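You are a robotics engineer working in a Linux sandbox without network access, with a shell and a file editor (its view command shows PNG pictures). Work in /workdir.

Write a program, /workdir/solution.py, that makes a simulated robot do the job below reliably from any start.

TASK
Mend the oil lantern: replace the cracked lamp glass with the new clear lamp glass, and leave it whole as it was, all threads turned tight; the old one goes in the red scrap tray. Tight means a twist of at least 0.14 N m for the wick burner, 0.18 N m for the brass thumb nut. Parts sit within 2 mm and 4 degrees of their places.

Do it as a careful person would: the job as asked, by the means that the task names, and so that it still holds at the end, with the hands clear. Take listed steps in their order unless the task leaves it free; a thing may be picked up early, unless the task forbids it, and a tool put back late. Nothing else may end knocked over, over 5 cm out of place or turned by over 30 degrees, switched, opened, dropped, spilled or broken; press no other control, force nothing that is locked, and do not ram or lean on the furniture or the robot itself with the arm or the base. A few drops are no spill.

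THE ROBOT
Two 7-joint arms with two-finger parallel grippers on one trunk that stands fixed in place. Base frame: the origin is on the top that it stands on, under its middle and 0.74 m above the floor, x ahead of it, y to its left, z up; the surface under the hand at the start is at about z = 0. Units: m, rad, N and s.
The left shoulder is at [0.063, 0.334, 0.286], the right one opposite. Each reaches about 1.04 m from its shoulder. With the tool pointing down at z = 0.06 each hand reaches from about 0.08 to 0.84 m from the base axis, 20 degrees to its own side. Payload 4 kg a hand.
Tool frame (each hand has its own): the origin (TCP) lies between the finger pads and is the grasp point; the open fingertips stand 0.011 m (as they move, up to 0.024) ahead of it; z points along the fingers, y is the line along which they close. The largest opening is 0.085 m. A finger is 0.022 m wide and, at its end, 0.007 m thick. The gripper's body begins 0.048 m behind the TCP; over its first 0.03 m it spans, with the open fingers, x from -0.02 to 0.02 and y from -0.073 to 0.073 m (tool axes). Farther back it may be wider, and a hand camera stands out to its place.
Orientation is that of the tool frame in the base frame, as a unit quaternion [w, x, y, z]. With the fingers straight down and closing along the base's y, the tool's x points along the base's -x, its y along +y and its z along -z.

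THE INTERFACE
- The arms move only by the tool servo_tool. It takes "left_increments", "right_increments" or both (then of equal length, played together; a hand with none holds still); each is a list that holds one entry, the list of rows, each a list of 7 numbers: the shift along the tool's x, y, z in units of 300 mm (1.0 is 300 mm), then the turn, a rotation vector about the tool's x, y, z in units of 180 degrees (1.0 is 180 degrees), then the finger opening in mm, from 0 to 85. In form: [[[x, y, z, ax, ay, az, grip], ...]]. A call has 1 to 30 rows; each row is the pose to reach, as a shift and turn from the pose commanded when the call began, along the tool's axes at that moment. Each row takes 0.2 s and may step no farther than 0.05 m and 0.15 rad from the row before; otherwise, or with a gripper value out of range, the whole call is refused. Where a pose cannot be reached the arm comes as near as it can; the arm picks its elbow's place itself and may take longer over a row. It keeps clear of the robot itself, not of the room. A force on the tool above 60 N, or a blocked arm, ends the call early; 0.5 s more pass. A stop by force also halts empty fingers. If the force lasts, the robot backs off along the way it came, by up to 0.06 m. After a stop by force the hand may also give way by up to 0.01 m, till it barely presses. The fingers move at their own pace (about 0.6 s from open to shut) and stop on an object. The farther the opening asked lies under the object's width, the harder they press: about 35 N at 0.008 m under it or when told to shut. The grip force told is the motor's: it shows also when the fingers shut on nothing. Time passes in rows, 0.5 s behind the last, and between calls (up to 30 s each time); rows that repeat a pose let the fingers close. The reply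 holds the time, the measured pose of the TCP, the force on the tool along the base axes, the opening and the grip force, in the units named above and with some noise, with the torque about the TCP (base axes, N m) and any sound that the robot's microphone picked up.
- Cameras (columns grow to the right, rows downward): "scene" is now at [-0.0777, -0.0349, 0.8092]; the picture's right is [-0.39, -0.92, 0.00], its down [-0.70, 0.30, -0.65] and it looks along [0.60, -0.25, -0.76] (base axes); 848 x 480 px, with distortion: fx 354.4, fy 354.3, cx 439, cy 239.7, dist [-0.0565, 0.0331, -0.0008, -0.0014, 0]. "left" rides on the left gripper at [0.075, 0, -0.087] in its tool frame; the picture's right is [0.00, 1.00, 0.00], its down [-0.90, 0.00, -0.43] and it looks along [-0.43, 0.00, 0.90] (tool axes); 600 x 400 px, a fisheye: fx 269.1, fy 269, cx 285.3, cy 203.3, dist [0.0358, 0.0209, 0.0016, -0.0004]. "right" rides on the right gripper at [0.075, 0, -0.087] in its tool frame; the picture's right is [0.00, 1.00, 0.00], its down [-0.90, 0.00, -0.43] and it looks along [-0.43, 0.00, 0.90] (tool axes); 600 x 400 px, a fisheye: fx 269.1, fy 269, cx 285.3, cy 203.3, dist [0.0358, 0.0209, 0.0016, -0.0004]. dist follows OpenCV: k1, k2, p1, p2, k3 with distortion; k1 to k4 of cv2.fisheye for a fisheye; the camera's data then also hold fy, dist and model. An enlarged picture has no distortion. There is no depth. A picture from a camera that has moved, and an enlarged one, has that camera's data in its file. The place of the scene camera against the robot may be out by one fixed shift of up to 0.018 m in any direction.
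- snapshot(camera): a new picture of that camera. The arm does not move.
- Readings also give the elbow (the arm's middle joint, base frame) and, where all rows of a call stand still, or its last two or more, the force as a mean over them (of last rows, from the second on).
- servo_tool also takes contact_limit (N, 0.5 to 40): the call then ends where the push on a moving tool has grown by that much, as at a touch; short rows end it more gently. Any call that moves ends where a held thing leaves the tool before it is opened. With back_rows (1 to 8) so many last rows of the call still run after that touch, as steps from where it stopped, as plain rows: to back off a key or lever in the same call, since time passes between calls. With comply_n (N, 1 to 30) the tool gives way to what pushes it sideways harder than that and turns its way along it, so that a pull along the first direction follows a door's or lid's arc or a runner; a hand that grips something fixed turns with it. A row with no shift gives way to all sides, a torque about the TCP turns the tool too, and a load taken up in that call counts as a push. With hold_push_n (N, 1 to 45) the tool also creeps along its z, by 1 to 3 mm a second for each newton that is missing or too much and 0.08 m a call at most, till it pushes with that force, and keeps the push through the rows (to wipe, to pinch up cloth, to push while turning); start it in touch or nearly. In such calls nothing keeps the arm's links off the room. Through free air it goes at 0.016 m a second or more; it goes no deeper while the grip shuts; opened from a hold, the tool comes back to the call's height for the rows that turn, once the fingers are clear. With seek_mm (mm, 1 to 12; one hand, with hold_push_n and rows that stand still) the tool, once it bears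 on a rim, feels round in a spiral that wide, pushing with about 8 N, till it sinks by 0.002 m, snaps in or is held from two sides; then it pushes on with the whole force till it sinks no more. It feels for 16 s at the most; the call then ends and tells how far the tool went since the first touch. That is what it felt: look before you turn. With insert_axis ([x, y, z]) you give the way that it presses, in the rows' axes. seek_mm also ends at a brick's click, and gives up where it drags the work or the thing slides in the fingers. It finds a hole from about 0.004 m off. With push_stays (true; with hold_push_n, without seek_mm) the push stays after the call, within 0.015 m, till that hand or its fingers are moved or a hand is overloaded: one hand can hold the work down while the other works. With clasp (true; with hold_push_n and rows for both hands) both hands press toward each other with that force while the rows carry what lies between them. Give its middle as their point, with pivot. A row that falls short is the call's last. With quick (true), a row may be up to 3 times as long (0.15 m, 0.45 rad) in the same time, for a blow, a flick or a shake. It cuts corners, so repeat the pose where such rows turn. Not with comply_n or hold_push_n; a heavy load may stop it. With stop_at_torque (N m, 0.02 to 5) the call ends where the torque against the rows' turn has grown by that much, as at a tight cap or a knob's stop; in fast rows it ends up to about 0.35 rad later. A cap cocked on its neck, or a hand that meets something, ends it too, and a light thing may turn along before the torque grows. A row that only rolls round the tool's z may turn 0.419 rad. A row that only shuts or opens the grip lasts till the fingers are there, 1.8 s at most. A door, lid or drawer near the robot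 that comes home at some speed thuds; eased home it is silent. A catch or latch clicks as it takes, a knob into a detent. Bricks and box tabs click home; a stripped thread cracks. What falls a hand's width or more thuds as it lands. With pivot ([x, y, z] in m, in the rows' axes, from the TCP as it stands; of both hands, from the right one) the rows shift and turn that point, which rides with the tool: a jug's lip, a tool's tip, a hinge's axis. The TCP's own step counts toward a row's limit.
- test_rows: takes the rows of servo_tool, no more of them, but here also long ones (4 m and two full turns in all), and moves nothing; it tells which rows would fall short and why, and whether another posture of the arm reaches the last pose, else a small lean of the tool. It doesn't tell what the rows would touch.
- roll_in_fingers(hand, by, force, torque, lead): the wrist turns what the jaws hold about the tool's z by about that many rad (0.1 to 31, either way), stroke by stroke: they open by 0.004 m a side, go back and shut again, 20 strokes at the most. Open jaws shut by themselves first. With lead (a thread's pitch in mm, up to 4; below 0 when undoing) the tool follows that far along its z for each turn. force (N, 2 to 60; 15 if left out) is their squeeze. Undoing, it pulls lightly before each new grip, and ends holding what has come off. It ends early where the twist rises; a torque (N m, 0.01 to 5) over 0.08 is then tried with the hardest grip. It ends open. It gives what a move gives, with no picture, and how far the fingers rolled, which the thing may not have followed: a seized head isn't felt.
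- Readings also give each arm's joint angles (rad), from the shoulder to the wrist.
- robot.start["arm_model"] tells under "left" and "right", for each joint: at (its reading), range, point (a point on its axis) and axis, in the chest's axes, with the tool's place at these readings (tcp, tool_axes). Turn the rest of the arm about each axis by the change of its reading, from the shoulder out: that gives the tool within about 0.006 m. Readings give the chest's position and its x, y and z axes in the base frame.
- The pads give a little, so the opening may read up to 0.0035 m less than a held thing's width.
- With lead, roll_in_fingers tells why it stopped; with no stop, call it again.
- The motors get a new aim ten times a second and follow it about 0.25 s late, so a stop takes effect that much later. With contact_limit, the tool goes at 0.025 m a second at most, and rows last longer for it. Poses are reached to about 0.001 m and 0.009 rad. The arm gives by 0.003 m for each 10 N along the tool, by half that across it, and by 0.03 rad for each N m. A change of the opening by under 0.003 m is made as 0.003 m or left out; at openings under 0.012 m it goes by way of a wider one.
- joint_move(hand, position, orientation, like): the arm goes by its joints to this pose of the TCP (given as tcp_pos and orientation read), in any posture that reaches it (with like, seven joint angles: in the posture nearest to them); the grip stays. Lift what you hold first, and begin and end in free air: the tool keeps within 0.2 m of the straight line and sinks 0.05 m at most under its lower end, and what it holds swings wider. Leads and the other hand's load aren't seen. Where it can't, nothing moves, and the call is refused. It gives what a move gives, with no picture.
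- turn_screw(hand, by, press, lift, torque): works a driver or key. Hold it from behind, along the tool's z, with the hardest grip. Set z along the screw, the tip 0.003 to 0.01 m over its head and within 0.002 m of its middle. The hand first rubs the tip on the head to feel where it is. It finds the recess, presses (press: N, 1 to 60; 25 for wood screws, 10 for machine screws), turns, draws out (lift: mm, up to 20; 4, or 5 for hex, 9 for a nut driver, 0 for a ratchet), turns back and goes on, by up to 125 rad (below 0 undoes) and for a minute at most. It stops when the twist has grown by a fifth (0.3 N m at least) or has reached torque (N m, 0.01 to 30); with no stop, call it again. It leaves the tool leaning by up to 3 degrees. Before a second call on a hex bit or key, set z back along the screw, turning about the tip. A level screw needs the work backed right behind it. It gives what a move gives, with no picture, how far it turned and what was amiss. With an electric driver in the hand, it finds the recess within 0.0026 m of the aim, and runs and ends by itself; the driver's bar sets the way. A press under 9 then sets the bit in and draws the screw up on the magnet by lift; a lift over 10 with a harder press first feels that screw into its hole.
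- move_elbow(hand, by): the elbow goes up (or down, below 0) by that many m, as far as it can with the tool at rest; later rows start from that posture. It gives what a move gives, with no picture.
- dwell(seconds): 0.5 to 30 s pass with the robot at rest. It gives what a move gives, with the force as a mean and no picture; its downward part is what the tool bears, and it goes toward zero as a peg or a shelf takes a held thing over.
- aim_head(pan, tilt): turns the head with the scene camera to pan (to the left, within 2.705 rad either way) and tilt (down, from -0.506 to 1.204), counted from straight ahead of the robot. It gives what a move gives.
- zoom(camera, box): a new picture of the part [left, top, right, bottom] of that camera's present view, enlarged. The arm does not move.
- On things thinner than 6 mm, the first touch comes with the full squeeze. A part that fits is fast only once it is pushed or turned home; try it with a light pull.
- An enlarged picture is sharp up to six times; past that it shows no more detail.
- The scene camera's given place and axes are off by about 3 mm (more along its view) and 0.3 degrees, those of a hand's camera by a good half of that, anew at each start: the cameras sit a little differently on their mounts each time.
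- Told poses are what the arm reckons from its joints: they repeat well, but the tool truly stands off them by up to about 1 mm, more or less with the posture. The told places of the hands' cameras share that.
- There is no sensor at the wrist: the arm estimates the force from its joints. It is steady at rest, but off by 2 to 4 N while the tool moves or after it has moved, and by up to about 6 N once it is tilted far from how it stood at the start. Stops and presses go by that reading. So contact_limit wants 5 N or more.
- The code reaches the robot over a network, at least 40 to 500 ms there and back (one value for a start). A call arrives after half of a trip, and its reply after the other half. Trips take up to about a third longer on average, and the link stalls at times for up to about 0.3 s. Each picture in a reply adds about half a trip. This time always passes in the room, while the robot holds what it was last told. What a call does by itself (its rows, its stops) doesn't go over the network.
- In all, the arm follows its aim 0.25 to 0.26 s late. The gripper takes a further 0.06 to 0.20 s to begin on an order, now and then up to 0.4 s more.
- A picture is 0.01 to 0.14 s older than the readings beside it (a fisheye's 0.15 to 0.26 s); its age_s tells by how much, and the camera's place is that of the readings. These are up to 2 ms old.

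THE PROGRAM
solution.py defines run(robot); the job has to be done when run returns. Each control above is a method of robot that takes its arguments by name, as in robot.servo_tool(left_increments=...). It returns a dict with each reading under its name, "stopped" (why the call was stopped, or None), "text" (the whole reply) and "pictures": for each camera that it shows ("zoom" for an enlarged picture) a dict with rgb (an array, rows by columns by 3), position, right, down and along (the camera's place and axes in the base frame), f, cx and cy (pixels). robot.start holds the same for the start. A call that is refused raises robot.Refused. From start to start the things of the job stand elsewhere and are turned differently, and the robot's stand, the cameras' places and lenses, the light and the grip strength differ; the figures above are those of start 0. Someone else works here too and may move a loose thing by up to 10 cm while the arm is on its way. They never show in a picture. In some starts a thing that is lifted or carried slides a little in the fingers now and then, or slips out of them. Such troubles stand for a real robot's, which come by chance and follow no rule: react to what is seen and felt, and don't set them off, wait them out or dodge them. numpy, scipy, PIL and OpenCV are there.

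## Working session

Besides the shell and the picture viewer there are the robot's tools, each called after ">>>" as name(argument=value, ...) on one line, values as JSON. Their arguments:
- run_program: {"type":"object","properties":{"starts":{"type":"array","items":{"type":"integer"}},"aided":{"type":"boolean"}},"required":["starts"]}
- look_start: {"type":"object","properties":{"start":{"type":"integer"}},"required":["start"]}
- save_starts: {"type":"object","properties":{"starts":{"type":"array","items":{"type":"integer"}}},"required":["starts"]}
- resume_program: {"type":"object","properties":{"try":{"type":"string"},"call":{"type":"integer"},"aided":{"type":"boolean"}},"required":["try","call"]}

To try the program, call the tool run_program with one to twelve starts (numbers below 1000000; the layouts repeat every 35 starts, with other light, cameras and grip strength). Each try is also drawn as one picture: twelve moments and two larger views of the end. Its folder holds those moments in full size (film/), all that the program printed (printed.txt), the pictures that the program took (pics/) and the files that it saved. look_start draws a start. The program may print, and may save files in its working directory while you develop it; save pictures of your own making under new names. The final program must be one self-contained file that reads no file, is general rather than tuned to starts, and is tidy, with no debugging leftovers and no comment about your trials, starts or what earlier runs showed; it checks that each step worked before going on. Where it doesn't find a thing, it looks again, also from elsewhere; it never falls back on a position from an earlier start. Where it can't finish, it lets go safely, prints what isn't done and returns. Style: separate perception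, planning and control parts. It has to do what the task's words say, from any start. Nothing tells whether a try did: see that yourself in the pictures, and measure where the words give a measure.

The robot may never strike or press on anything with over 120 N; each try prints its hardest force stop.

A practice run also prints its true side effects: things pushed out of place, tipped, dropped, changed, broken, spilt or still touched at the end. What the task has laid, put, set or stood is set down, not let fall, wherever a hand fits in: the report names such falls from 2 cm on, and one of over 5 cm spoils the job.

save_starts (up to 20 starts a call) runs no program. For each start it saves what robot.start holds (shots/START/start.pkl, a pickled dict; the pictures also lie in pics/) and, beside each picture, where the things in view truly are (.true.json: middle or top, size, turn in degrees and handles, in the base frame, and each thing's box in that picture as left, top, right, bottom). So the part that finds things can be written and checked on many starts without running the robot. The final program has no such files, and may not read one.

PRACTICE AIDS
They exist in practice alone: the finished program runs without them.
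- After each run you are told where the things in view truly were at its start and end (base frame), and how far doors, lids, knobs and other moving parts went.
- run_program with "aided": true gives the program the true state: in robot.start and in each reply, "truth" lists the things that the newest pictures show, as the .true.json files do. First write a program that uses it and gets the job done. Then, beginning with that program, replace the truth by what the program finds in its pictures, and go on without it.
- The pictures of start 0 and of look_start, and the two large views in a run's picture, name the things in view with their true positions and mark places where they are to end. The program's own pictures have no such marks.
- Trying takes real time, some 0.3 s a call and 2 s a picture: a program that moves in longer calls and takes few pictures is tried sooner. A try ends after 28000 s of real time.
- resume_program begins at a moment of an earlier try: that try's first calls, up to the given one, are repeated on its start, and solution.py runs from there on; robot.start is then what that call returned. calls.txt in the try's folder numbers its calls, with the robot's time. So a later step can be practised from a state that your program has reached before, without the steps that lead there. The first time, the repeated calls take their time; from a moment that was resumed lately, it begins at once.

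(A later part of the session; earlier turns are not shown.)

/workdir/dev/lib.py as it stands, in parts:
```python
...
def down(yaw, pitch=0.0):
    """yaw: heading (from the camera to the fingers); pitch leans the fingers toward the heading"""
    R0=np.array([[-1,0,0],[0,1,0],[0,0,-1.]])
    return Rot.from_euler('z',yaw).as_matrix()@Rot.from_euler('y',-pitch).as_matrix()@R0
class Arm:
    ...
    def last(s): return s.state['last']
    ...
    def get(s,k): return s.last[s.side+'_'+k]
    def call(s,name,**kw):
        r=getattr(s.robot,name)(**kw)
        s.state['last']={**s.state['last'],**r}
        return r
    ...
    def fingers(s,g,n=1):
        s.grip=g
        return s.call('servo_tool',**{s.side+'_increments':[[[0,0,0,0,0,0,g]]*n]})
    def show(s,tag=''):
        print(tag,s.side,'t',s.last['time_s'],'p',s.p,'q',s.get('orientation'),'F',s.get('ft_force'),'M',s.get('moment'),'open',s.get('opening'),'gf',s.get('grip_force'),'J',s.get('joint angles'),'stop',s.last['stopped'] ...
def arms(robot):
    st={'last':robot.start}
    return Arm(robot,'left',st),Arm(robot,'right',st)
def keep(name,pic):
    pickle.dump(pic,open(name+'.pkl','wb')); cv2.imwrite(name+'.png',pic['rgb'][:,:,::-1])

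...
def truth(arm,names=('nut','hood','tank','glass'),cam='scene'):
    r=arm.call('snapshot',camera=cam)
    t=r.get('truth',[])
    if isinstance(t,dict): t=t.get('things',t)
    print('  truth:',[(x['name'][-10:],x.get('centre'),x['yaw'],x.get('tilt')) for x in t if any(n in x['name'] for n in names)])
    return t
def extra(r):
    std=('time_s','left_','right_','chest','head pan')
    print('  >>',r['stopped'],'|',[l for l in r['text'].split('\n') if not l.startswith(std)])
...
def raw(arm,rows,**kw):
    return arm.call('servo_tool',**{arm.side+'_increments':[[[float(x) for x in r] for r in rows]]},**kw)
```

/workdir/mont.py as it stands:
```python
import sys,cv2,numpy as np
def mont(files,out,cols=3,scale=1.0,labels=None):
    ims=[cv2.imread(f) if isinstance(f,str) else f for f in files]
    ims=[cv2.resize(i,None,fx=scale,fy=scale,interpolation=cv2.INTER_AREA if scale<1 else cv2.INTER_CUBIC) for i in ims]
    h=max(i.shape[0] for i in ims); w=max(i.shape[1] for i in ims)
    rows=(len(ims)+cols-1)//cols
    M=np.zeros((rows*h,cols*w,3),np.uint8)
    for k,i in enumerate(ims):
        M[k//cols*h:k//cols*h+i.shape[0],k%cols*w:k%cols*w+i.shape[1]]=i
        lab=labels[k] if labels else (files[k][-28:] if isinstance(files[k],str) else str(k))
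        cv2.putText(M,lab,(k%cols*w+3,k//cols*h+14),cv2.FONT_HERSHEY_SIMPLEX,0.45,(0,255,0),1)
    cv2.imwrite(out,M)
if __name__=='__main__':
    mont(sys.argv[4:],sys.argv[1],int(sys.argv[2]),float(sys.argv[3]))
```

```bash
cd /workdir; cut -c1-200 runs/007_start1/printed.txt | head -48; D=runs/007_start1; python3 mont.py v/m.png 2 1 $D/l1.png $D/r0.png $D/s0.png $D/s1.png; tail -12 $D/calls.txt
```

```text
 right t 4.5 p [ 0.4798 -0.2998  0.3598] q [0.001, 0.925, -0.381, 0.0] F [0.5, -0.2, 0.3] M [-0.06, -0.09, 0.1] open 0.0851 gf 0.0 J [0.213, 0.257, 0.194, 1.391, -0.047, 1.499, -0.803] stop None
 right t 6.2 p [ 0.5238 -0.2266  0.2398] q [0.001, 0.924, -0.383, 0.0] F [-0.2, 1.1, 2.1] M [-0.12, -0.11, 0.06] open 0.0453 gf 0.0 J [0.318, 0.45, 0.152, 1.499, -0.07, 1.199, -0.939] stop None
zero [0.9196 0.6359 0.0019] [ 6.3036 -0.4557  6.3076] [0.2, 1.0, 1.9] [-0.09, -0.09, 0.0]
zero [0.9196 0.6359 0.0019] [ 6.3036 -0.4557  6.3076] [0.1, 0.8, 1.8] [-0.07, -0.1, -0.01]
dwell [0.9196 0.6359 0.0019] [ 6.3036 -0.4557  6.3076] [0.2, 1.0, 1.7] [-0.09, -0.1, 0.01]
x+.5 [ 1.4851  0.2116 -0.0985] [ 6.3036 -0.4557  6.3076] [0.5, 0.9, 1.1] [-0.14, -0.01, 0.12]
x+.5 [ 0.9902  0.2827 -0.1987] [ 6.3036 -0.4557  6.3076] [0.5, 0.8, 0.9] [-0.08, -0.03, 0.11]
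x+.5 [ 2.0506 -0.213  -0.0988] [ 6.3036 -0.4557  6.3076] [0.6, 0.6, 0.7] [-0.15, -0.06, 0.12]
x+.5 [2.6873 0.847  0.1036] [ 6.3036 -0.4557  6.3076] [1.1, 1.0, 1.0] [-0.1, 0.05, 0.12]
x-.5 [2.4753 0.7766 0.0033] [ 6.3036 -0.4557  6.3076] [1.2, 1.0, 0.9] [-0.1, 0.06, 0.11]
x-.5 [ 1.6968 -0.5665  0.0003] [ 6.3036 -0.4557  6.3076] [1.0, 0.8, 0.8] [-0.06, 0.15, 0.17]
x-.5 [ 0.8484 -0.0008  0.2006] [ 6.3036 -0.4557  6.3076] [0.9, 0.4, 0.4] [0.02, 0.1, 0.23]
x-.5 [0.9191 0.0699 0.2008] [ 6.3036 -0.4557  6.3076] [0.9, 0.4, 0.5] [0.01, 0.1, 0.22]
y+1 [ 0.7787  0.7787 -0.698 ] [ 6.3036 -0.4557  6.3076] [0.4, 0.3, 0.6] [-0.02, 0.05, 0.1]
y+1 [ 0.567   2.263  -0.2954] [ 6.3036 -0.4557  6.3076] [0.3, -0.2, 0.6] [0.06, 0.06, 0.16]
y+1 [ 0.9917  3.2526 -0.1932] [ 6.3036 -0.4557  6.3076] [0.6, 0.5, 0.9] [-0.09, 0.06, 0.14]
y+1 [ 0.8511  4.526  -0.491 ] [ 6.3036 -0.4557  6.3076] [1.3, 1.2, 0.5] [-0.18, 0.19, 0.17]
y-1 [ 1.0624  3.1818 -0.1933] [ 6.3036 -0.4557  6.3076] [0.1, 0.9, 0.5] [-0.07, 0.1, -0.04]
y-1 [ 0.4255  2.1215 -0.1958] [ 6.3036 -0.4557  6.3076] [0.2, 0.6, 0.5] [-0.06, 0.01, 0.12]
y-1 [ 0.7078  0.8487 -0.2979] [ 6.3036 -0.4557  6.3076] [0.0, 1.0, 0.2] [-0.19, -0.14, 0.12]
y-1 [ 0.495  -0.0708 -0.0998] [ 6.3036 -0.4557  6.3076] [0.3, 1.0, 0.3] [-0.11, -0.04, 0.03]
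z+20 [ 0.5505 -0.602  19.4993] [ 6.3036 -0.4557  6.3076] [-1.0, 0.6, 1.7] [-0.23, -0.19, 0.18]
dwell [ 0.48   -0.5309 19.2994] [ 6.3036 -0.4557  6.3076] [-0.7, 0.6, 1.5] [-0.22, -0.14, 0.18]
z-20 [ 0.7073 -0.1412 -0.2997] [ 6.3036 -0.4557  6.3076] [0.4, 1.2, 0.3] [-0.18, 0.05, 0.03]
dwell [ 0.6364 -0.2121 -0.1999] [ 6.3036 -0.4557  6.3076] [0.6, 1.0, 0.3] [-0.16, 0.08, 0.02]
z+20 [ 0.8332 -0.32   19.9001] [ 6.3036 -0.4557  6.3076] [-0.2, 0.9, 1.7] [-0.25, -0.03, 0.14]
dwell [ 0.7627 -0.2487 19.6002] [ 6.3036 -0.4557  6.3076] [-0.2, 1.0, 1.5] [-0.26, -0.02, 0.14]
z-20 [ 0.4956 -0.0693 -0.8998] [ 6.3036 -0.4557  6.3076] [0.1, 0.2, -1.6] [-0.1, 0.02, 0.03]
dwell [ 0.566   0.0005 -0.3996] [ 6.3036 -0.4557  6.3076] [0.1, 0.4, -1.8] [-0.13, 0.02, 0.03]
z+20 [ 0.4801  0.0344 19.5005] [ 5.5382 -2.3024  6.3056] [0.6, 1.8, 1.3] [-0.27, 0.08, 0.14]
dwell [ 0.4801  0.0344 19.5005] [ 6.3036 -0.4557  6.3076] [0.4, 2.0, 1.2] [-0.3, 0.04, 0.13]
z-20 [ 0.7782  0.0713 -0.4993] [ 6.3036 -0.4557  6.3076] [0.6, 0.5, -0.9] [-0.17, 0.09, -0.06]
dwell [ 0.7074  0.0004 -0.3995] [ 6.3036 -0.4557  6.3076] [0.8, 0.3, -0.7] [-0.14, 0.11, -0.06]
roll [ 1.2025  0.2123 -0.3987] [  7.2733  -3.3655 324.0999] [-0.5, 0.4, 0.0] [-0.11, -0.12, 0.1]
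roll [ 0.9906  0.1422 -0.699 ] [  7.1797  -3.66   632.0111] [-0.1, 1.9, -0.4] [-0.3, -0.07, 0.11]
roll [ 0.2123  0.2122 -0.0994] [  5.5071  -7.8049 949.0671] [1.1, -0.2, -0.3] [-0.02, 0.1, 0.07]
-roll [ 0.9194 -0.3531 -0.4999] [  3.4252  -2.099  627.6715] [0.7, 0.6, 0.5] [-0.08, 0.1, 0.04]
-roll [ 1.0617 -0.0686 -1.3993] [  1.709   -1.0543 319.6467] [0.3, 1.5, 0.7] [-0.33, 0.04, 0.06]
-roll [ 0.1418  0.1421 -0.3996] [-2.6128 -1.0815 -0.002 ] [-0.7, 0.7, -1.0] [-0.23, -0.11, 0.18]
[ 0.3456  0.8185 -0.1285  1.4197 -1.2036  0.7759  1.9335]
  >> None | []
 left t 57.0 p [ 0.5867 -0.1478  0.2043] q [0.311, 0.653, -0.6, 0.341] F [0.0, 1.0, 0.1] M [-0.3, -0.28, 0.13] open 0.0 gf 31.1 J [0.314, 0.822, -0.185, 1.422, -1.169, 0.744, 1.925] stop None
 left t 60.0 p [ 0.593  -0.2129  0.0703] q [0.311, 0.654, -0.6, 0.34] F [-1.8, -0.5, 1.0] M [-0.18, -0.26, 0.25] open 0.0 gf 31.3 J [0.386, 1.117, -0.255, 1.293, -1.295, 0.588, 2.122] stop None
  >> stopped in row 10 (left hand): the force on the tool changed by as much as was asked; the commanded pose now lies on the row's line, as far along as the tool got | ["left joints allow a turn abou
 left t 63.4 p [ 0.5931 -0.2125  0.0586] q [0.313, 0.653, -0.599, 0.341] F [0.3, 0.0, 2.1] M [0.07, -0.22, -0.07] open 0.0 gf 32.6 J [0.382, 1.141, -0.26, 1.29, -1.319, 0.586, 2.164] stop stopped in r
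  >> None | ["left joints allow a turn about the tool's z of: [2.618, -5.236]"]
 left t 65.1 p [ 0.5936 -0.2129  0.0584] q [0.316, 0.651, -0.596, 0.347] F [-4.0, 4.0, 14.5] M [-0.29, -0.2, 0.06] open 0.0 gf 31.8 J [0.37, 1.148, -0.276, 1.293, -1.335, 0.581, 2.19] stop None
  truth: [('lamp glass', [0.46, -0.139, 0.045], 23.0, 0), ('ntern hood', [0.559, -0.262, 0.149], 135.0, 0), (' thumb nut', [0.593, -0.296, 0.147], 135.0, 0), (' thumb nut', [0.524, -0.227, 0.147], 135
44 60.3 s snapshot
45 63.4 s servo_tool
46 65.1 s servo_tool
47 65.4 s snapshot
48 65.8 s snapshot
49 66.2 s zoom
50 66.8 s snapshot
51 68.7 s servo_tool
52 70.1 s servo_tool
53 89.8 s roll_in_fingers
54 90.1 s snapshot
55 90.5 s zoom
```

View /workdir/v/m.png

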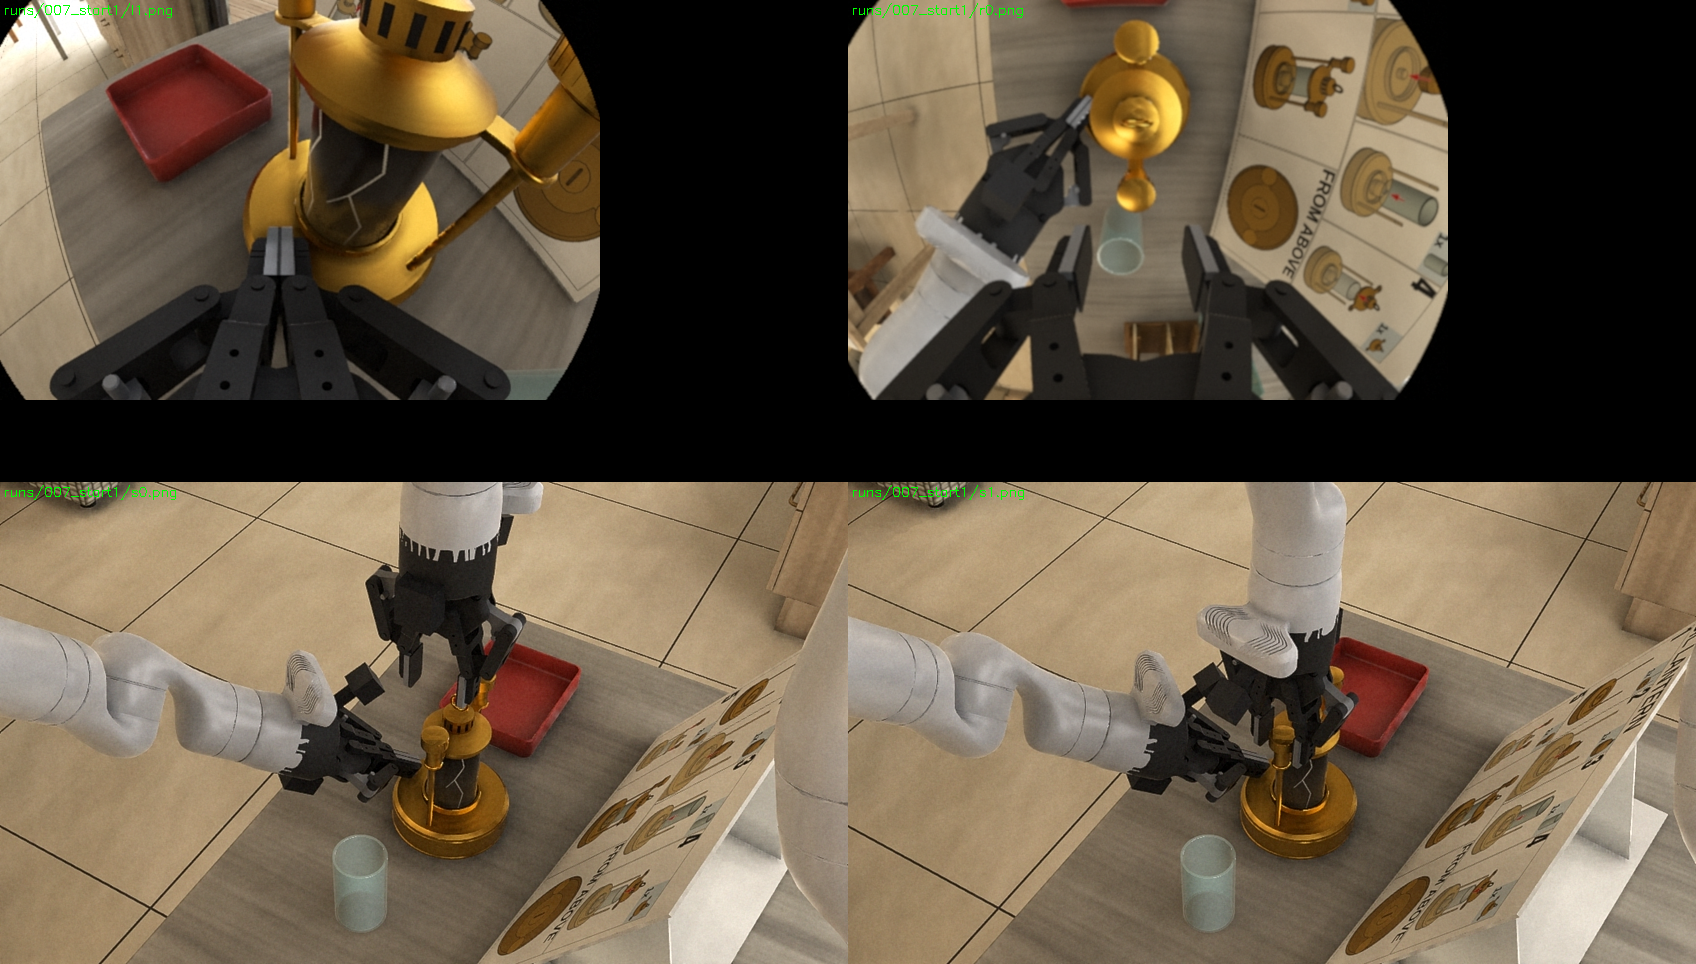

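```bash
cd /workdir; cat > dev/e1.py <<'E'
def run(robot):
    np.set_printoptions(precision=4,suppress=True,linewidth=200)
    print(list(robot.start.keys()))
    import os; print(os.getcwd(), os.path.exists('/workdir/shots'))
    L,R=arms(robot); rad=np.radians
    R.call('dwell',seconds=0.5)
    def look(n):
        keep(n,L.call('zoom',camera='left',box=[400,0,600,200])['pictures']['zoom'])
        truth(R,('nut','tank'))
    for k in range(8):
        r=R.call('roll_in_fingers',hand='right',by=-6.28,force=15,lead=-1.0); extra(r); R.show(); look(f'l{k}')
        if R.get('opening')<0.03: break
E
cat dev/lib.py dev/e1.py > solution.py
```

```text
(no output)
```

>>> resume_program(try="007_start1", call=54, aided=true)

```text
start 1: the program ran to its end; ended at 470 s after 25 calls; force stops 0; side effects: ln tank is still touched; ln nut1 is still touched; picture: runs/008_start1/film.png
truly, at the start (base frame, m): clear lamp glass middle [0.46, -0.139, 0.045], turned 23.0 degrees; lantern hood middle [0.559, -0.262, 0.149], turned 135.0 degrees; brass thumb nut middle [0.593, -0.296, 0.147], turned 135.0 degrees; brass thumb nut middle [0.524, -0.227, 0.147], turned 135.0 degrees; cracked lamp glass middle [0.559, -0.262, 0.081], turned 135.0 degrees; red scrap tray top [0.707, -0.382, 0.004], turned 135.0 degrees; lantern leaflet middle [0.403, -0.427, 0.133], turned 129.0 degrees; notched end panel middle [0.258, 0.039, 0.092], turned 135.0 degrees; notched end panel middle [0.216, -0.003, 0.092], turned 135.0 degrees; lantern tank middle [0.559, -0.262, 0.071], turned 135.0 degrees
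truly, at the end (base frame, m): clear lamp glass middle [0.46, -0.139, 0.045], turned 23.0 degrees; lantern hood middle [0.548, -0.261, 0.149], turned 124.0 degrees; brass thumb nut middle [0.575, -0.302, 0.147], turned 124.0 degrees; brass thumb nut middle [0.52, -0.221, 0.153], turned -45.0 degrees; cracked lamp glass middle [0.547, -0.261, 0.081], turned 123.0 degrees; red scrap tray top [0.707, -0.382, 0.004], turned 135.0 degrees; lantern tank middle [0.548, -0.262, 0.071], turned 124.0 degrees; red scrap tray middle [0.707, -0.382, 0.015], turned 135.0 degrees; lantern leaflet middle [0.404, -0.42, 0.133], turned 129.0 degrees; notched end panel middle [0.258, 0.039, 0.092], turned 135.0 degrees; notched end panel middle [0.216, -0.003, 0.092], turned 135.0 degrees; clear wide panel middle [0.173, -0.046, 0.092], turned 135.0 degrees; clear wide panel middle [0.131, -0.088, 0.092], turned 135.0 degrees
'strokes: 4']
 right t 243.7 p [ 0.5246 -0.2276  0.1729] q [-0.009, 0.453, 0.891, -0.003] F [1.6, 1.5, 0.9] M [-0.23, 0.17, 0.2] open 0.0375 gf 0.1 J [-0.18, 0.623, -0.63, 1.576, 0.389, 1.089, 1.653] stop None
  truth: [(' thumb nut', [0.593, -0.296, 0.147], 135.0, 0), (' thumb nut', [0.524, -0.227, 0.151], -52.0, 0), ('ntern tank', [0.559, -0.262, 0.071], 135.0, 0)]
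  >> None | ['fingers rolled: -6.283', 'strokes: 4']
 right t 281.8 p [ 0.5242 -0.2267  0.1737] q [-0.011, 0.456, 0.89, -0.008] F [0.9, 0.9, -0.4] M [-0.05, -0.02, 0.02] open 0.0375 gf 0.1 J [-0.164, 0.625, -0.616, 1.566, 0.382, 1.103, 1.649] stop None
  truth: [(' thumb nut', [0.593, -0.296, 0.147], 135.0, 0), (' thumb nut', [0.524, -0.227, 0.152], -52.0, 0), ('ntern tank', [0.559, -0.261, 0.071], 135.0, 0)]
  >> it turns too hard, or the strokes slip, at about 0.48 N m | ['fingers rolled: -4.852', 'strokes: 7', 'stopped: it turns too hard, or the strokes slip, at about 0.48 N m']
 right t 340.3 p [ 0.5237 -0.2277  0.1763] q [0.0, 0.845, 0.534, -0.013] F [0.9, 0.1, 0.5] M [-0.17, 0.14, 0.08] open 0.0375 gf 0.1 J [-0.012, 0.565, -0.363, 1.571, 0.225, 1.072, 0.714] stop it turns too hard, or the strokes slip, at about 0.48 N m
  truth: [(' thumb nut', [0.593, -0.296, 0.147], 135.0, 0), (' thumb nut', [0.524, -0.227, 0.153], -141.0, 0), ('ntern tank', [0.558, -0.261, 0.071], 135.0, 0)]
  >> it turns too hard, or the strokes slip, at about 0.43 N m | ['fingers rolled: -3.997', 'strokes: 9', 'stopped: it turns too hard, or the strokes slip, at about 0.43 N m']
 right t 416.5 p [ 0.5241 -0.2307  0.1781] q [0.012, 0.922, -0.388, -0.006] F [0.1, 0.4, -0.8] M [-0.18, -0.04, 0.13] open 0.0375 gf 0.1 J [0.286, 0.529, 0.108, 1.585, -0.047, 1.056, -0.965] stop it turns too hard, or the strokes slip, at about 0.43 N m
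  truth: [(' thumb nut', [0.601, -0.297, 0.147], 140.0, 0), (' thumb nut', [0.525, -0.234, 0.153], -135.0, 0), ('ntern tank', [0.563, -0.265, 0.071], 140.0, 0)]
  >> the grip shut on nothing | ['the right upper arm leant on something, up to 30 N', 'fingers rolled: -5.777', 'strokes: 5', 'stopped: the grip shut on nothing']
 right t 468.7 p [ 0.5264 -0.2451  0.1872] q [0.013, 0.896, -0.445, -0.007] F [-0.8, 0.6, 0.6] M [-0.34, -0.15, 0.2] open 0.0 gf 33.7 J [-0.33, 0.689, -0.883, 1.545, 0.56, 1.208, -1.581] stop the grip shut on nothing
  truth: [(' thumb nut', [0.575, -0.302, 0.147], 124.0, 0), (' thumb nut', [0.52, -0.221, 0.153], -45.0, 0), ('ntern tank', [0.548, -0.262, 0.071], 124.0, 0)]
```

```bash
cd /workdir; cut -c1-260 runs/008_start1/printed.txt | head -16; D=runs/008_start1; python3 mont.py v/m.png 4 0.7 $D/l[0-7].png; cat $D/calls.txt | head -12
```

```text
['stopped', 'text', 'time_s', 'left_tcp_pos', 'left_orientation', 'left_ft_force', 'left_still pressing with', 'left_moment', 'left_opening', 'left_grip_force', 'left_joint angles', 'left_elbow', 'right_tcp_pos', 'right_orientation', 'right_ft_force', 'right_m
/workdir/runs/008_start1 True
  >> None | ['fingers rolled: -6.283', 'strokes: 4']
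 right t 129.0 p [ 0.5239 -0.2268  0.1677] q [0.0, 0.449, 0.893, 0.006] F [0.0, 1.0, 0.1] M [-0.24, -0.01, 0.12] open 0.0375 gf 0.0 J [-0.187, 0.614, -0.63, 1.613, 0.396, 1.038, 1.653] stop None
  truth: [(' thumb nut', [0.593, -0.296, 0.147], 135.0, 0), (' thumb nut', [0.524, -0.227, 0.148], -52.0, 0), ('ntern tank', [0.559, -0.262, 0.071], 135.0, 0)]
  >> None | ['fingers rolled: -6.283', 'strokes: 4']
 right t 167.4 p [ 0.5242 -0.2271  0.1686] q [-0.003, 0.452, 0.892, 0.005] F [0.9, 0.3, 0.8] M [-0.15, 0.11, 0.08] open 0.0375 gf 0.1 J [-0.192, 0.62, -0.639, 1.604, 0.396, 1.051, 1.648] stop None
  truth: [(' thumb nut', [0.593, -0.296, 0.147], 135.0, 0), (' thumb nut', [0.524, -0.227, 0.149], -53.0, 0), ('ntern tank', [0.559, -0.262, 0.071], 135.0, 0)]
  >> None | ['fingers rolled: -6.283', 'strokes: 4']
 right t 205.9 p [ 0.5239 -0.2268  0.1709] q [-0.005, 0.454, 0.891, 0.003] F [-0.2, -0.1, -0.1] M [-0.06, -0.17, 0.11] open 0.0375 gf 0.2 J [-0.192, 0.621, -0.642, 1.593, 0.396, 1.068, 1.642] stop None
  truth: [(' thumb nut', [0.593, -0.296, 0.147], 135.0, 0), (' thumb nut', [0.524, -0.227, 0.15], -53.0, 0), ('ntern tank', [0.559, -0.262, 0.071], 135.0, 0)]
  >> None | ['fingers rolled: -6.283', 'strokes: 4']
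 right t 243.7 p [ 0.5246 -0.2276  0.1729] q [-0.009, 0.453, 0.891, -0.003] F [1.6, 1.5, 0.9] M [-0.23, 0.17, 0.2] open 0.0375 gf 0.1 J [-0.18, 0.623, -0.63, 1.576, 0.389, 1.089, 1.653] stop None
  truth: [(' thumb nut', [0.593, -0.296, 0.147], 135.0, 0), (' thumb nut', [0.524, -0.227, 0.151], -52.0, 0), ('ntern tank', [0.559, -0.262, 0.071], 135.0, 0)]
  >> None | ['fingers rolled: -6.283', 'strokes: 4']
 right t 281.8 p [ 0.5242 -0.2267  0.1737] q [-0.011, 0.456, 0.89, -0.008] F [0.9, 0.9, -0.4] M [-0.05, -0.02, 0.02] open 0.0375 gf 0.1 J [-0.164, 0.625, -0.616, 1.566, 0.382, 1.103, 1.649] stop None
1 4.5 s servo_tool
2 6.2 s servo_tool
3 7.3 s servo_tool
4 8.5 s servo_tool
5 10.3 s dwell
6 11.3 s servo_tool
7 12.2 s servo_tool
8 13.3 s servo_tool
9 14.3 s servo_tool
10 15.2 s servo_tool
11 16.2 s servo_tool
12 17.2 s servo_tool
```

View /workdir/v/m.png

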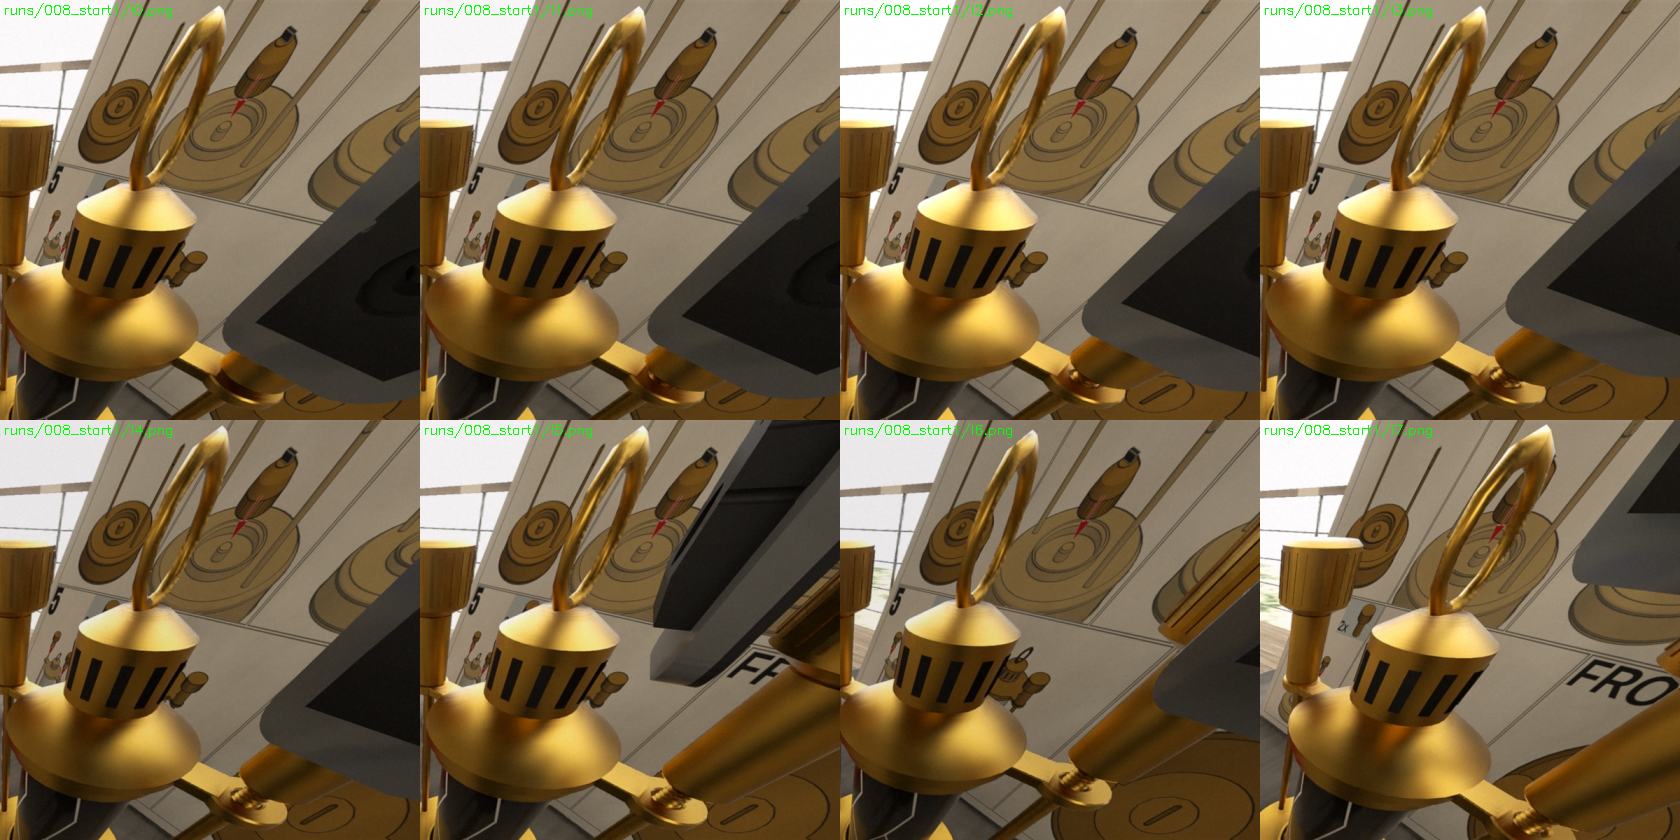

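```bash
cd /workdir; python3 - <<'E'
s=open('dev/lib.py').read()
s=s.replace('''def arms(robot):''','''    cp=None; cR=None
    def sync(s): s.cp,s.cR=s.p,s.R
    def play(s,poses,**kw):
        if s.cp is None: s.sync()
        rows=[[*(s.cR.T@(np.array(p)-s.cp)/0.3),*(Rot.from_matrix(s.cR.T@R).as_rotvec()/np.pi),g] for p,R,g in poses]
        r=raw(s,rows,**kw); s.grip=poses[-1][2]
        if r['stopped'] or 'hold_push_n' in kw or 'comply_n' in kw: s.sync()
        else: s.cp,s.cR=np.array(poses[-1][0],float),poses[-1][1]
        return r
    def go(s,p,R=None,step=0.04,turn=0.13,grip=None,hold=0,**kw):
        if s.cp is None: s.sync()
        if R is None: R=s.cR
        p=np.array(p,float); g=s.grip if grip is None else grip
        rv=Rot.from_matrix(s.cR.T@R).as_rotvec(); d=p-s.cp
        n=int(max(1,np.ceil(np.linalg.norm(d)/step),np.ceil(np.linalg.norm(rv)/turn)))
        poses=[(s.cp+d*k/n,s.cR@Rot.from_rotvec(rv*k/n).as_matrix(),g) for k in range(1,n+1)]
        poses+=[poses[-1]]*hold
        for i in range(0,len(poses),30):
            r=s.play(poses[i:i+30],**kw)
            if r['stopped']: break
        return r
    def settle(s,p,R,tol=0.0004,n=5):
        for k in range(n):
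            s.go(p,R)
            e=s.p-s.cp; er=Rot.from_matrix(s.R@s.cR.T).as_rotvec()
            if np.linalg.norm(e)<tol and np.linalg.norm(er)<0.008: break
            g=0.8 if k==0 else 0.4
            s.cp=s.cp+g*e; s.cR=Rot.from_rotvec(g*er).as_matrix()@s.cR
    def brief(s,tag=''):
        R=s.R; yaw=np.degrees(np.arctan2(-R[1,0],-R[0,0]))%360
        print(f"{tag:8s} t {s.last['time_s']} w {time.time()-T0:.0f} p {np.round(s.p*1000,1)} yaw {yaw:.1f} F {s.get('ft_force')} M {s.get('moment')} o {s.get('opening')} g {s.get('grip_force')} el {s.get('elbow')[2]:.2f} j7 {s.get('joint angles')[6]}", (s.last['stopped'] or '')[:70])
import time; T0=time.time()
def arms(robot):''')
open('dev/lib.py','w').write(s)
E
cat > dev/e1.py <<'E'
def run(robot):
    np.set_printoptions(precision=4,suppress=True,linewidth=200)
    L,R=arms(robot); rad=np.radians
    C=np.array([0.5586,-0.2616,0]); u=np.array([.7071,-.7071,0]); v=np.array([.7071,.7071,0])
    A=C-0.049*u; B=C+0.049*u
    R.grip=36; R.call('dwell',seconds=0.5)
    z=0.163
    R.settle(A+[0,0,z],down(rad(100))); R.brief('at')
    R.fingers(15); R.brief('shut')
    for k in range(8):
        R.go(A+[0,0,z],down(rad(100+2*(k+1))),hold=2); R.brief('turn')
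        if k%2: truth(R,('nut','tank'))
    done=16
    R.fingers(36); R.brief('open')
    for s in range(15):
        R.go(A+[0,0,z],down(rad(100)),turn=0.4)
        R.fingers(15); R.brief('shut')
        R.go(A+[0,0,z+0.00048],down(rad(272)),turn=0.4,hold=1); z+=0.00048; done+=172; R.brief(f'{done/360:.2f}')
        if s>=10:
            truth(R,('nut',))
            R.go(A+[0,0,z+0.002],hold=2); R.brief('pull'); truth(R,('nut',))
            R.go(A+[0,0,z],hold=2); R.brief('back')
        R.fingers(36)
        if s>=10: truth(R,('nut',))
    L.show()
E
cat dev/lib.py dev/e1.py > solution.py
```

```text
(no output)
```

>>> resume_program(try="007_start1", call=52, aided=true)

```text
start 1: the program ran to its end; ended at 243 s after 101 calls; force stops 0; side effects: ln tank is still touched; picture: runs/009_start1/film.png
truly, at the start (base frame, m): clear lamp glass middle [0.46, -0.139, 0.045], turned 23.0 degrees; lantern hood middle [0.559, -0.262, 0.149], turned 135.0 degrees; brass thumb nut middle [0.593, -0.296, 0.147], turned 135.0 degrees; brass thumb nut middle [0.524, -0.227, 0.147], turned 135.0 degrees; cracked lamp glass middle [0.559, -0.262, 0.081], turned 135.0 degrees; red scrap tray top [0.707, -0.382, 0.004], turned 135.0 degrees; lantern leaflet middle [0.403, -0.427, 0.133], turned 129.0 degrees; notched end panel middle [0.258, 0.039, 0.092], turned 135.0 degrees; notched end panel middle [0.216, -0.003, 0.092], turned 135.0 degrees; lantern tank middle [0.559, -0.262, 0.071], turned 135.0 degrees
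truly, at the end (base frame, m): clear lamp glass middle [0.46, -0.139, 0.045], turned 23.0 degrees; lantern hood middle [0.557, -0.261, 0.149], turned 135.0 degrees; brass thumb nut middle [0.591, -0.296, 0.147], turned 135.0 degrees; brass thumb nut middle [0.522, -0.226, 0.153], turned -140.0 degrees; cracked lamp glass middle [0.557, -0.262, 0.081], turned 135.0 degrees; red scrap tray top [0.707, -0.382, 0.004], turned 135.0 degrees; lantern tank middle [0.557, -0.262, 0.071], turned 135.0 degrees; red scrap tray middle [0.707, -0.382, 0.015], turned 135.0 degrees; lantern leaflet middle [0.403, -0.427, 0.133], turned 129.0 degrees; notched end panel middle [0.258, 0.039, 0.092], turned 135.0 degrees; notched end panel middle [0.216, -0.003, 0.092], turned 135.0 degrees; clear wide panel middle [0.173, -0.046, 0.092], turned 135.0 degrees; clear wide panel middle [0.131, -0.088, 0.092], turned 135.0 degrees
', [0.592, -0.296, 0.147], 135.0, 0), (' thumb nut', [0.523, -0.227, 0.154], -129.0, 0)]
pull     t 211.9 w 725 p [ 523.5 -227.   172.2] yaw 272.3 F [-5.5, 0.0, -1.1] M [0.03, -0.13, 0.01] o 0.0253 g 38.1 el 0.53 j7 0.609 
  truth: [(' thumb nut', [0.592, -0.296, 0.147], 135.0, 0), (' thumb nut', [0.523, -0.227, 0.156], -129.0, 0)]
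back     t 213.7 w 734 p [ 523.4 -226.8  171.4] yaw 272.4 F [-6.8, 0.3, 2.3] M [0.08, -0.02, 0.09] o 0.0253 g 37.4 el 0.53 j7 0.611 
  truth: [(' thumb nut', [0.592, -0.296, 0.147], 135.0, 0), (' thumb nut', [0.522, -0.227, 0.153], -125.0, 0)]
shut     t 220.5 w 758 p [ 523.3 -227.   169.8] yaw 100.0 F [0.8, 1.9, 0.1] M [-0.3, 0.16, 0.04] o 0.0255 g 38.3 el 0.61 j7 -1.063 
6.73     t 223.6 w 773 p [ 522.7 -226.5  171.4] yaw 272.1 F [-5.4, 1.8, -0.3] M [-0.15, 0.01, 0.08] o 0.0253 g 37.7 el 0.53 j7 0.607 
  truth: [(' thumb nut', [0.592, -0.296, 0.147], 135.0, 0), (' thumb nut', [0.523, -0.227, 0.155], 47.0, 1)]
pull     t 225.4 w 782 p [ 523.3 -226.6  172.3] yaw 272.5 F [-4.1, 2.4, -1.3] M [-0.15, 0.11, 0.0] o 0.0253 g 38.4 el 0.54 j7 0.609 
  truth: [(' thumb nut', [0.592, -0.296, 0.147], 135.0, 0), (' thumb nut', [0.523, -0.226, 0.156], 48.0, 1)]
back     t 227.2 w 790 p [ 523.2 -226.5  172.2] yaw 272.4 F [-5.3, 2.1, 1.0] M [-0.16, 0.14, -0.02] o 0.0253 g 37.6 el 0.54 j7 0.611 
  truth: [(' thumb nut', [0.591, -0.296, 0.147], 135.0, 0), (' thumb nut', [0.522, -0.227, 0.153], 45.0, 0)]
shut     t 233.6 w 815 p [ 523.5 -227.3  170.1] yaw 99.8 F [-0.1, 0.2, -0.6] M [-0.14, -0.04, 0.05] o 0.0253 g 37.7 el 0.61 j7 -1.065 
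7.21     t 236.6 w 829 p [ 523.  -226.6  172.4] yaw 272.5 F [-5.9, 3.2, 1.4] M [-0.2, 0.3, 0.08] o 0.0248 g 37.4 el 0.54 j7 0.607 
  truth: [(' thumb nut', [0.591, -0.296, 0.147], 135.0, 0), (' thumb nut', [0.523, -0.227, 0.155], -145.0, 1)]
pull     t 238.5 w 837 p [ 523.6 -226.7  172.9] yaw 272.4 F [-4.2, 3.6, -1.7] M [-0.1, 0.17, 0.01] o 0.0248 g 37.4 el 0.54 j7 0.609 
  truth: [(' thumb nut', [0.592, -0.296, 0.147], 135.0, 0), (' thumb nut', [0.524, -0.227, 0.156], -145.0, 1)]
back     t 240.4 w 844 p [ 523.2 -226.8  172.6] yaw 272.5 F [-5.6, 3.3, 2.0] M [-0.18, 0.28, 0.14] o 0.0248 g 37.2 el 0.54 j7 0.609 
  truth: [(' thumb nut', [0.591, -0.296, 0.147], 135.0, 0), (' thumb nut', [0.522, -0.226, 0.153], -140.0, 0)]
 left t 242.1 p [ 0.5945 -0.2149  0.0584] q [0.317, 0.65, -0.596, 0.348] F [-2.4, -0.1, 14.9] M [-0.27, -0.16, 0.11] open 0.0 gf 31.1 J [0.37, 1.154, -0.281, 1.288, -1.339, 0.581, 2.196] stop None
```

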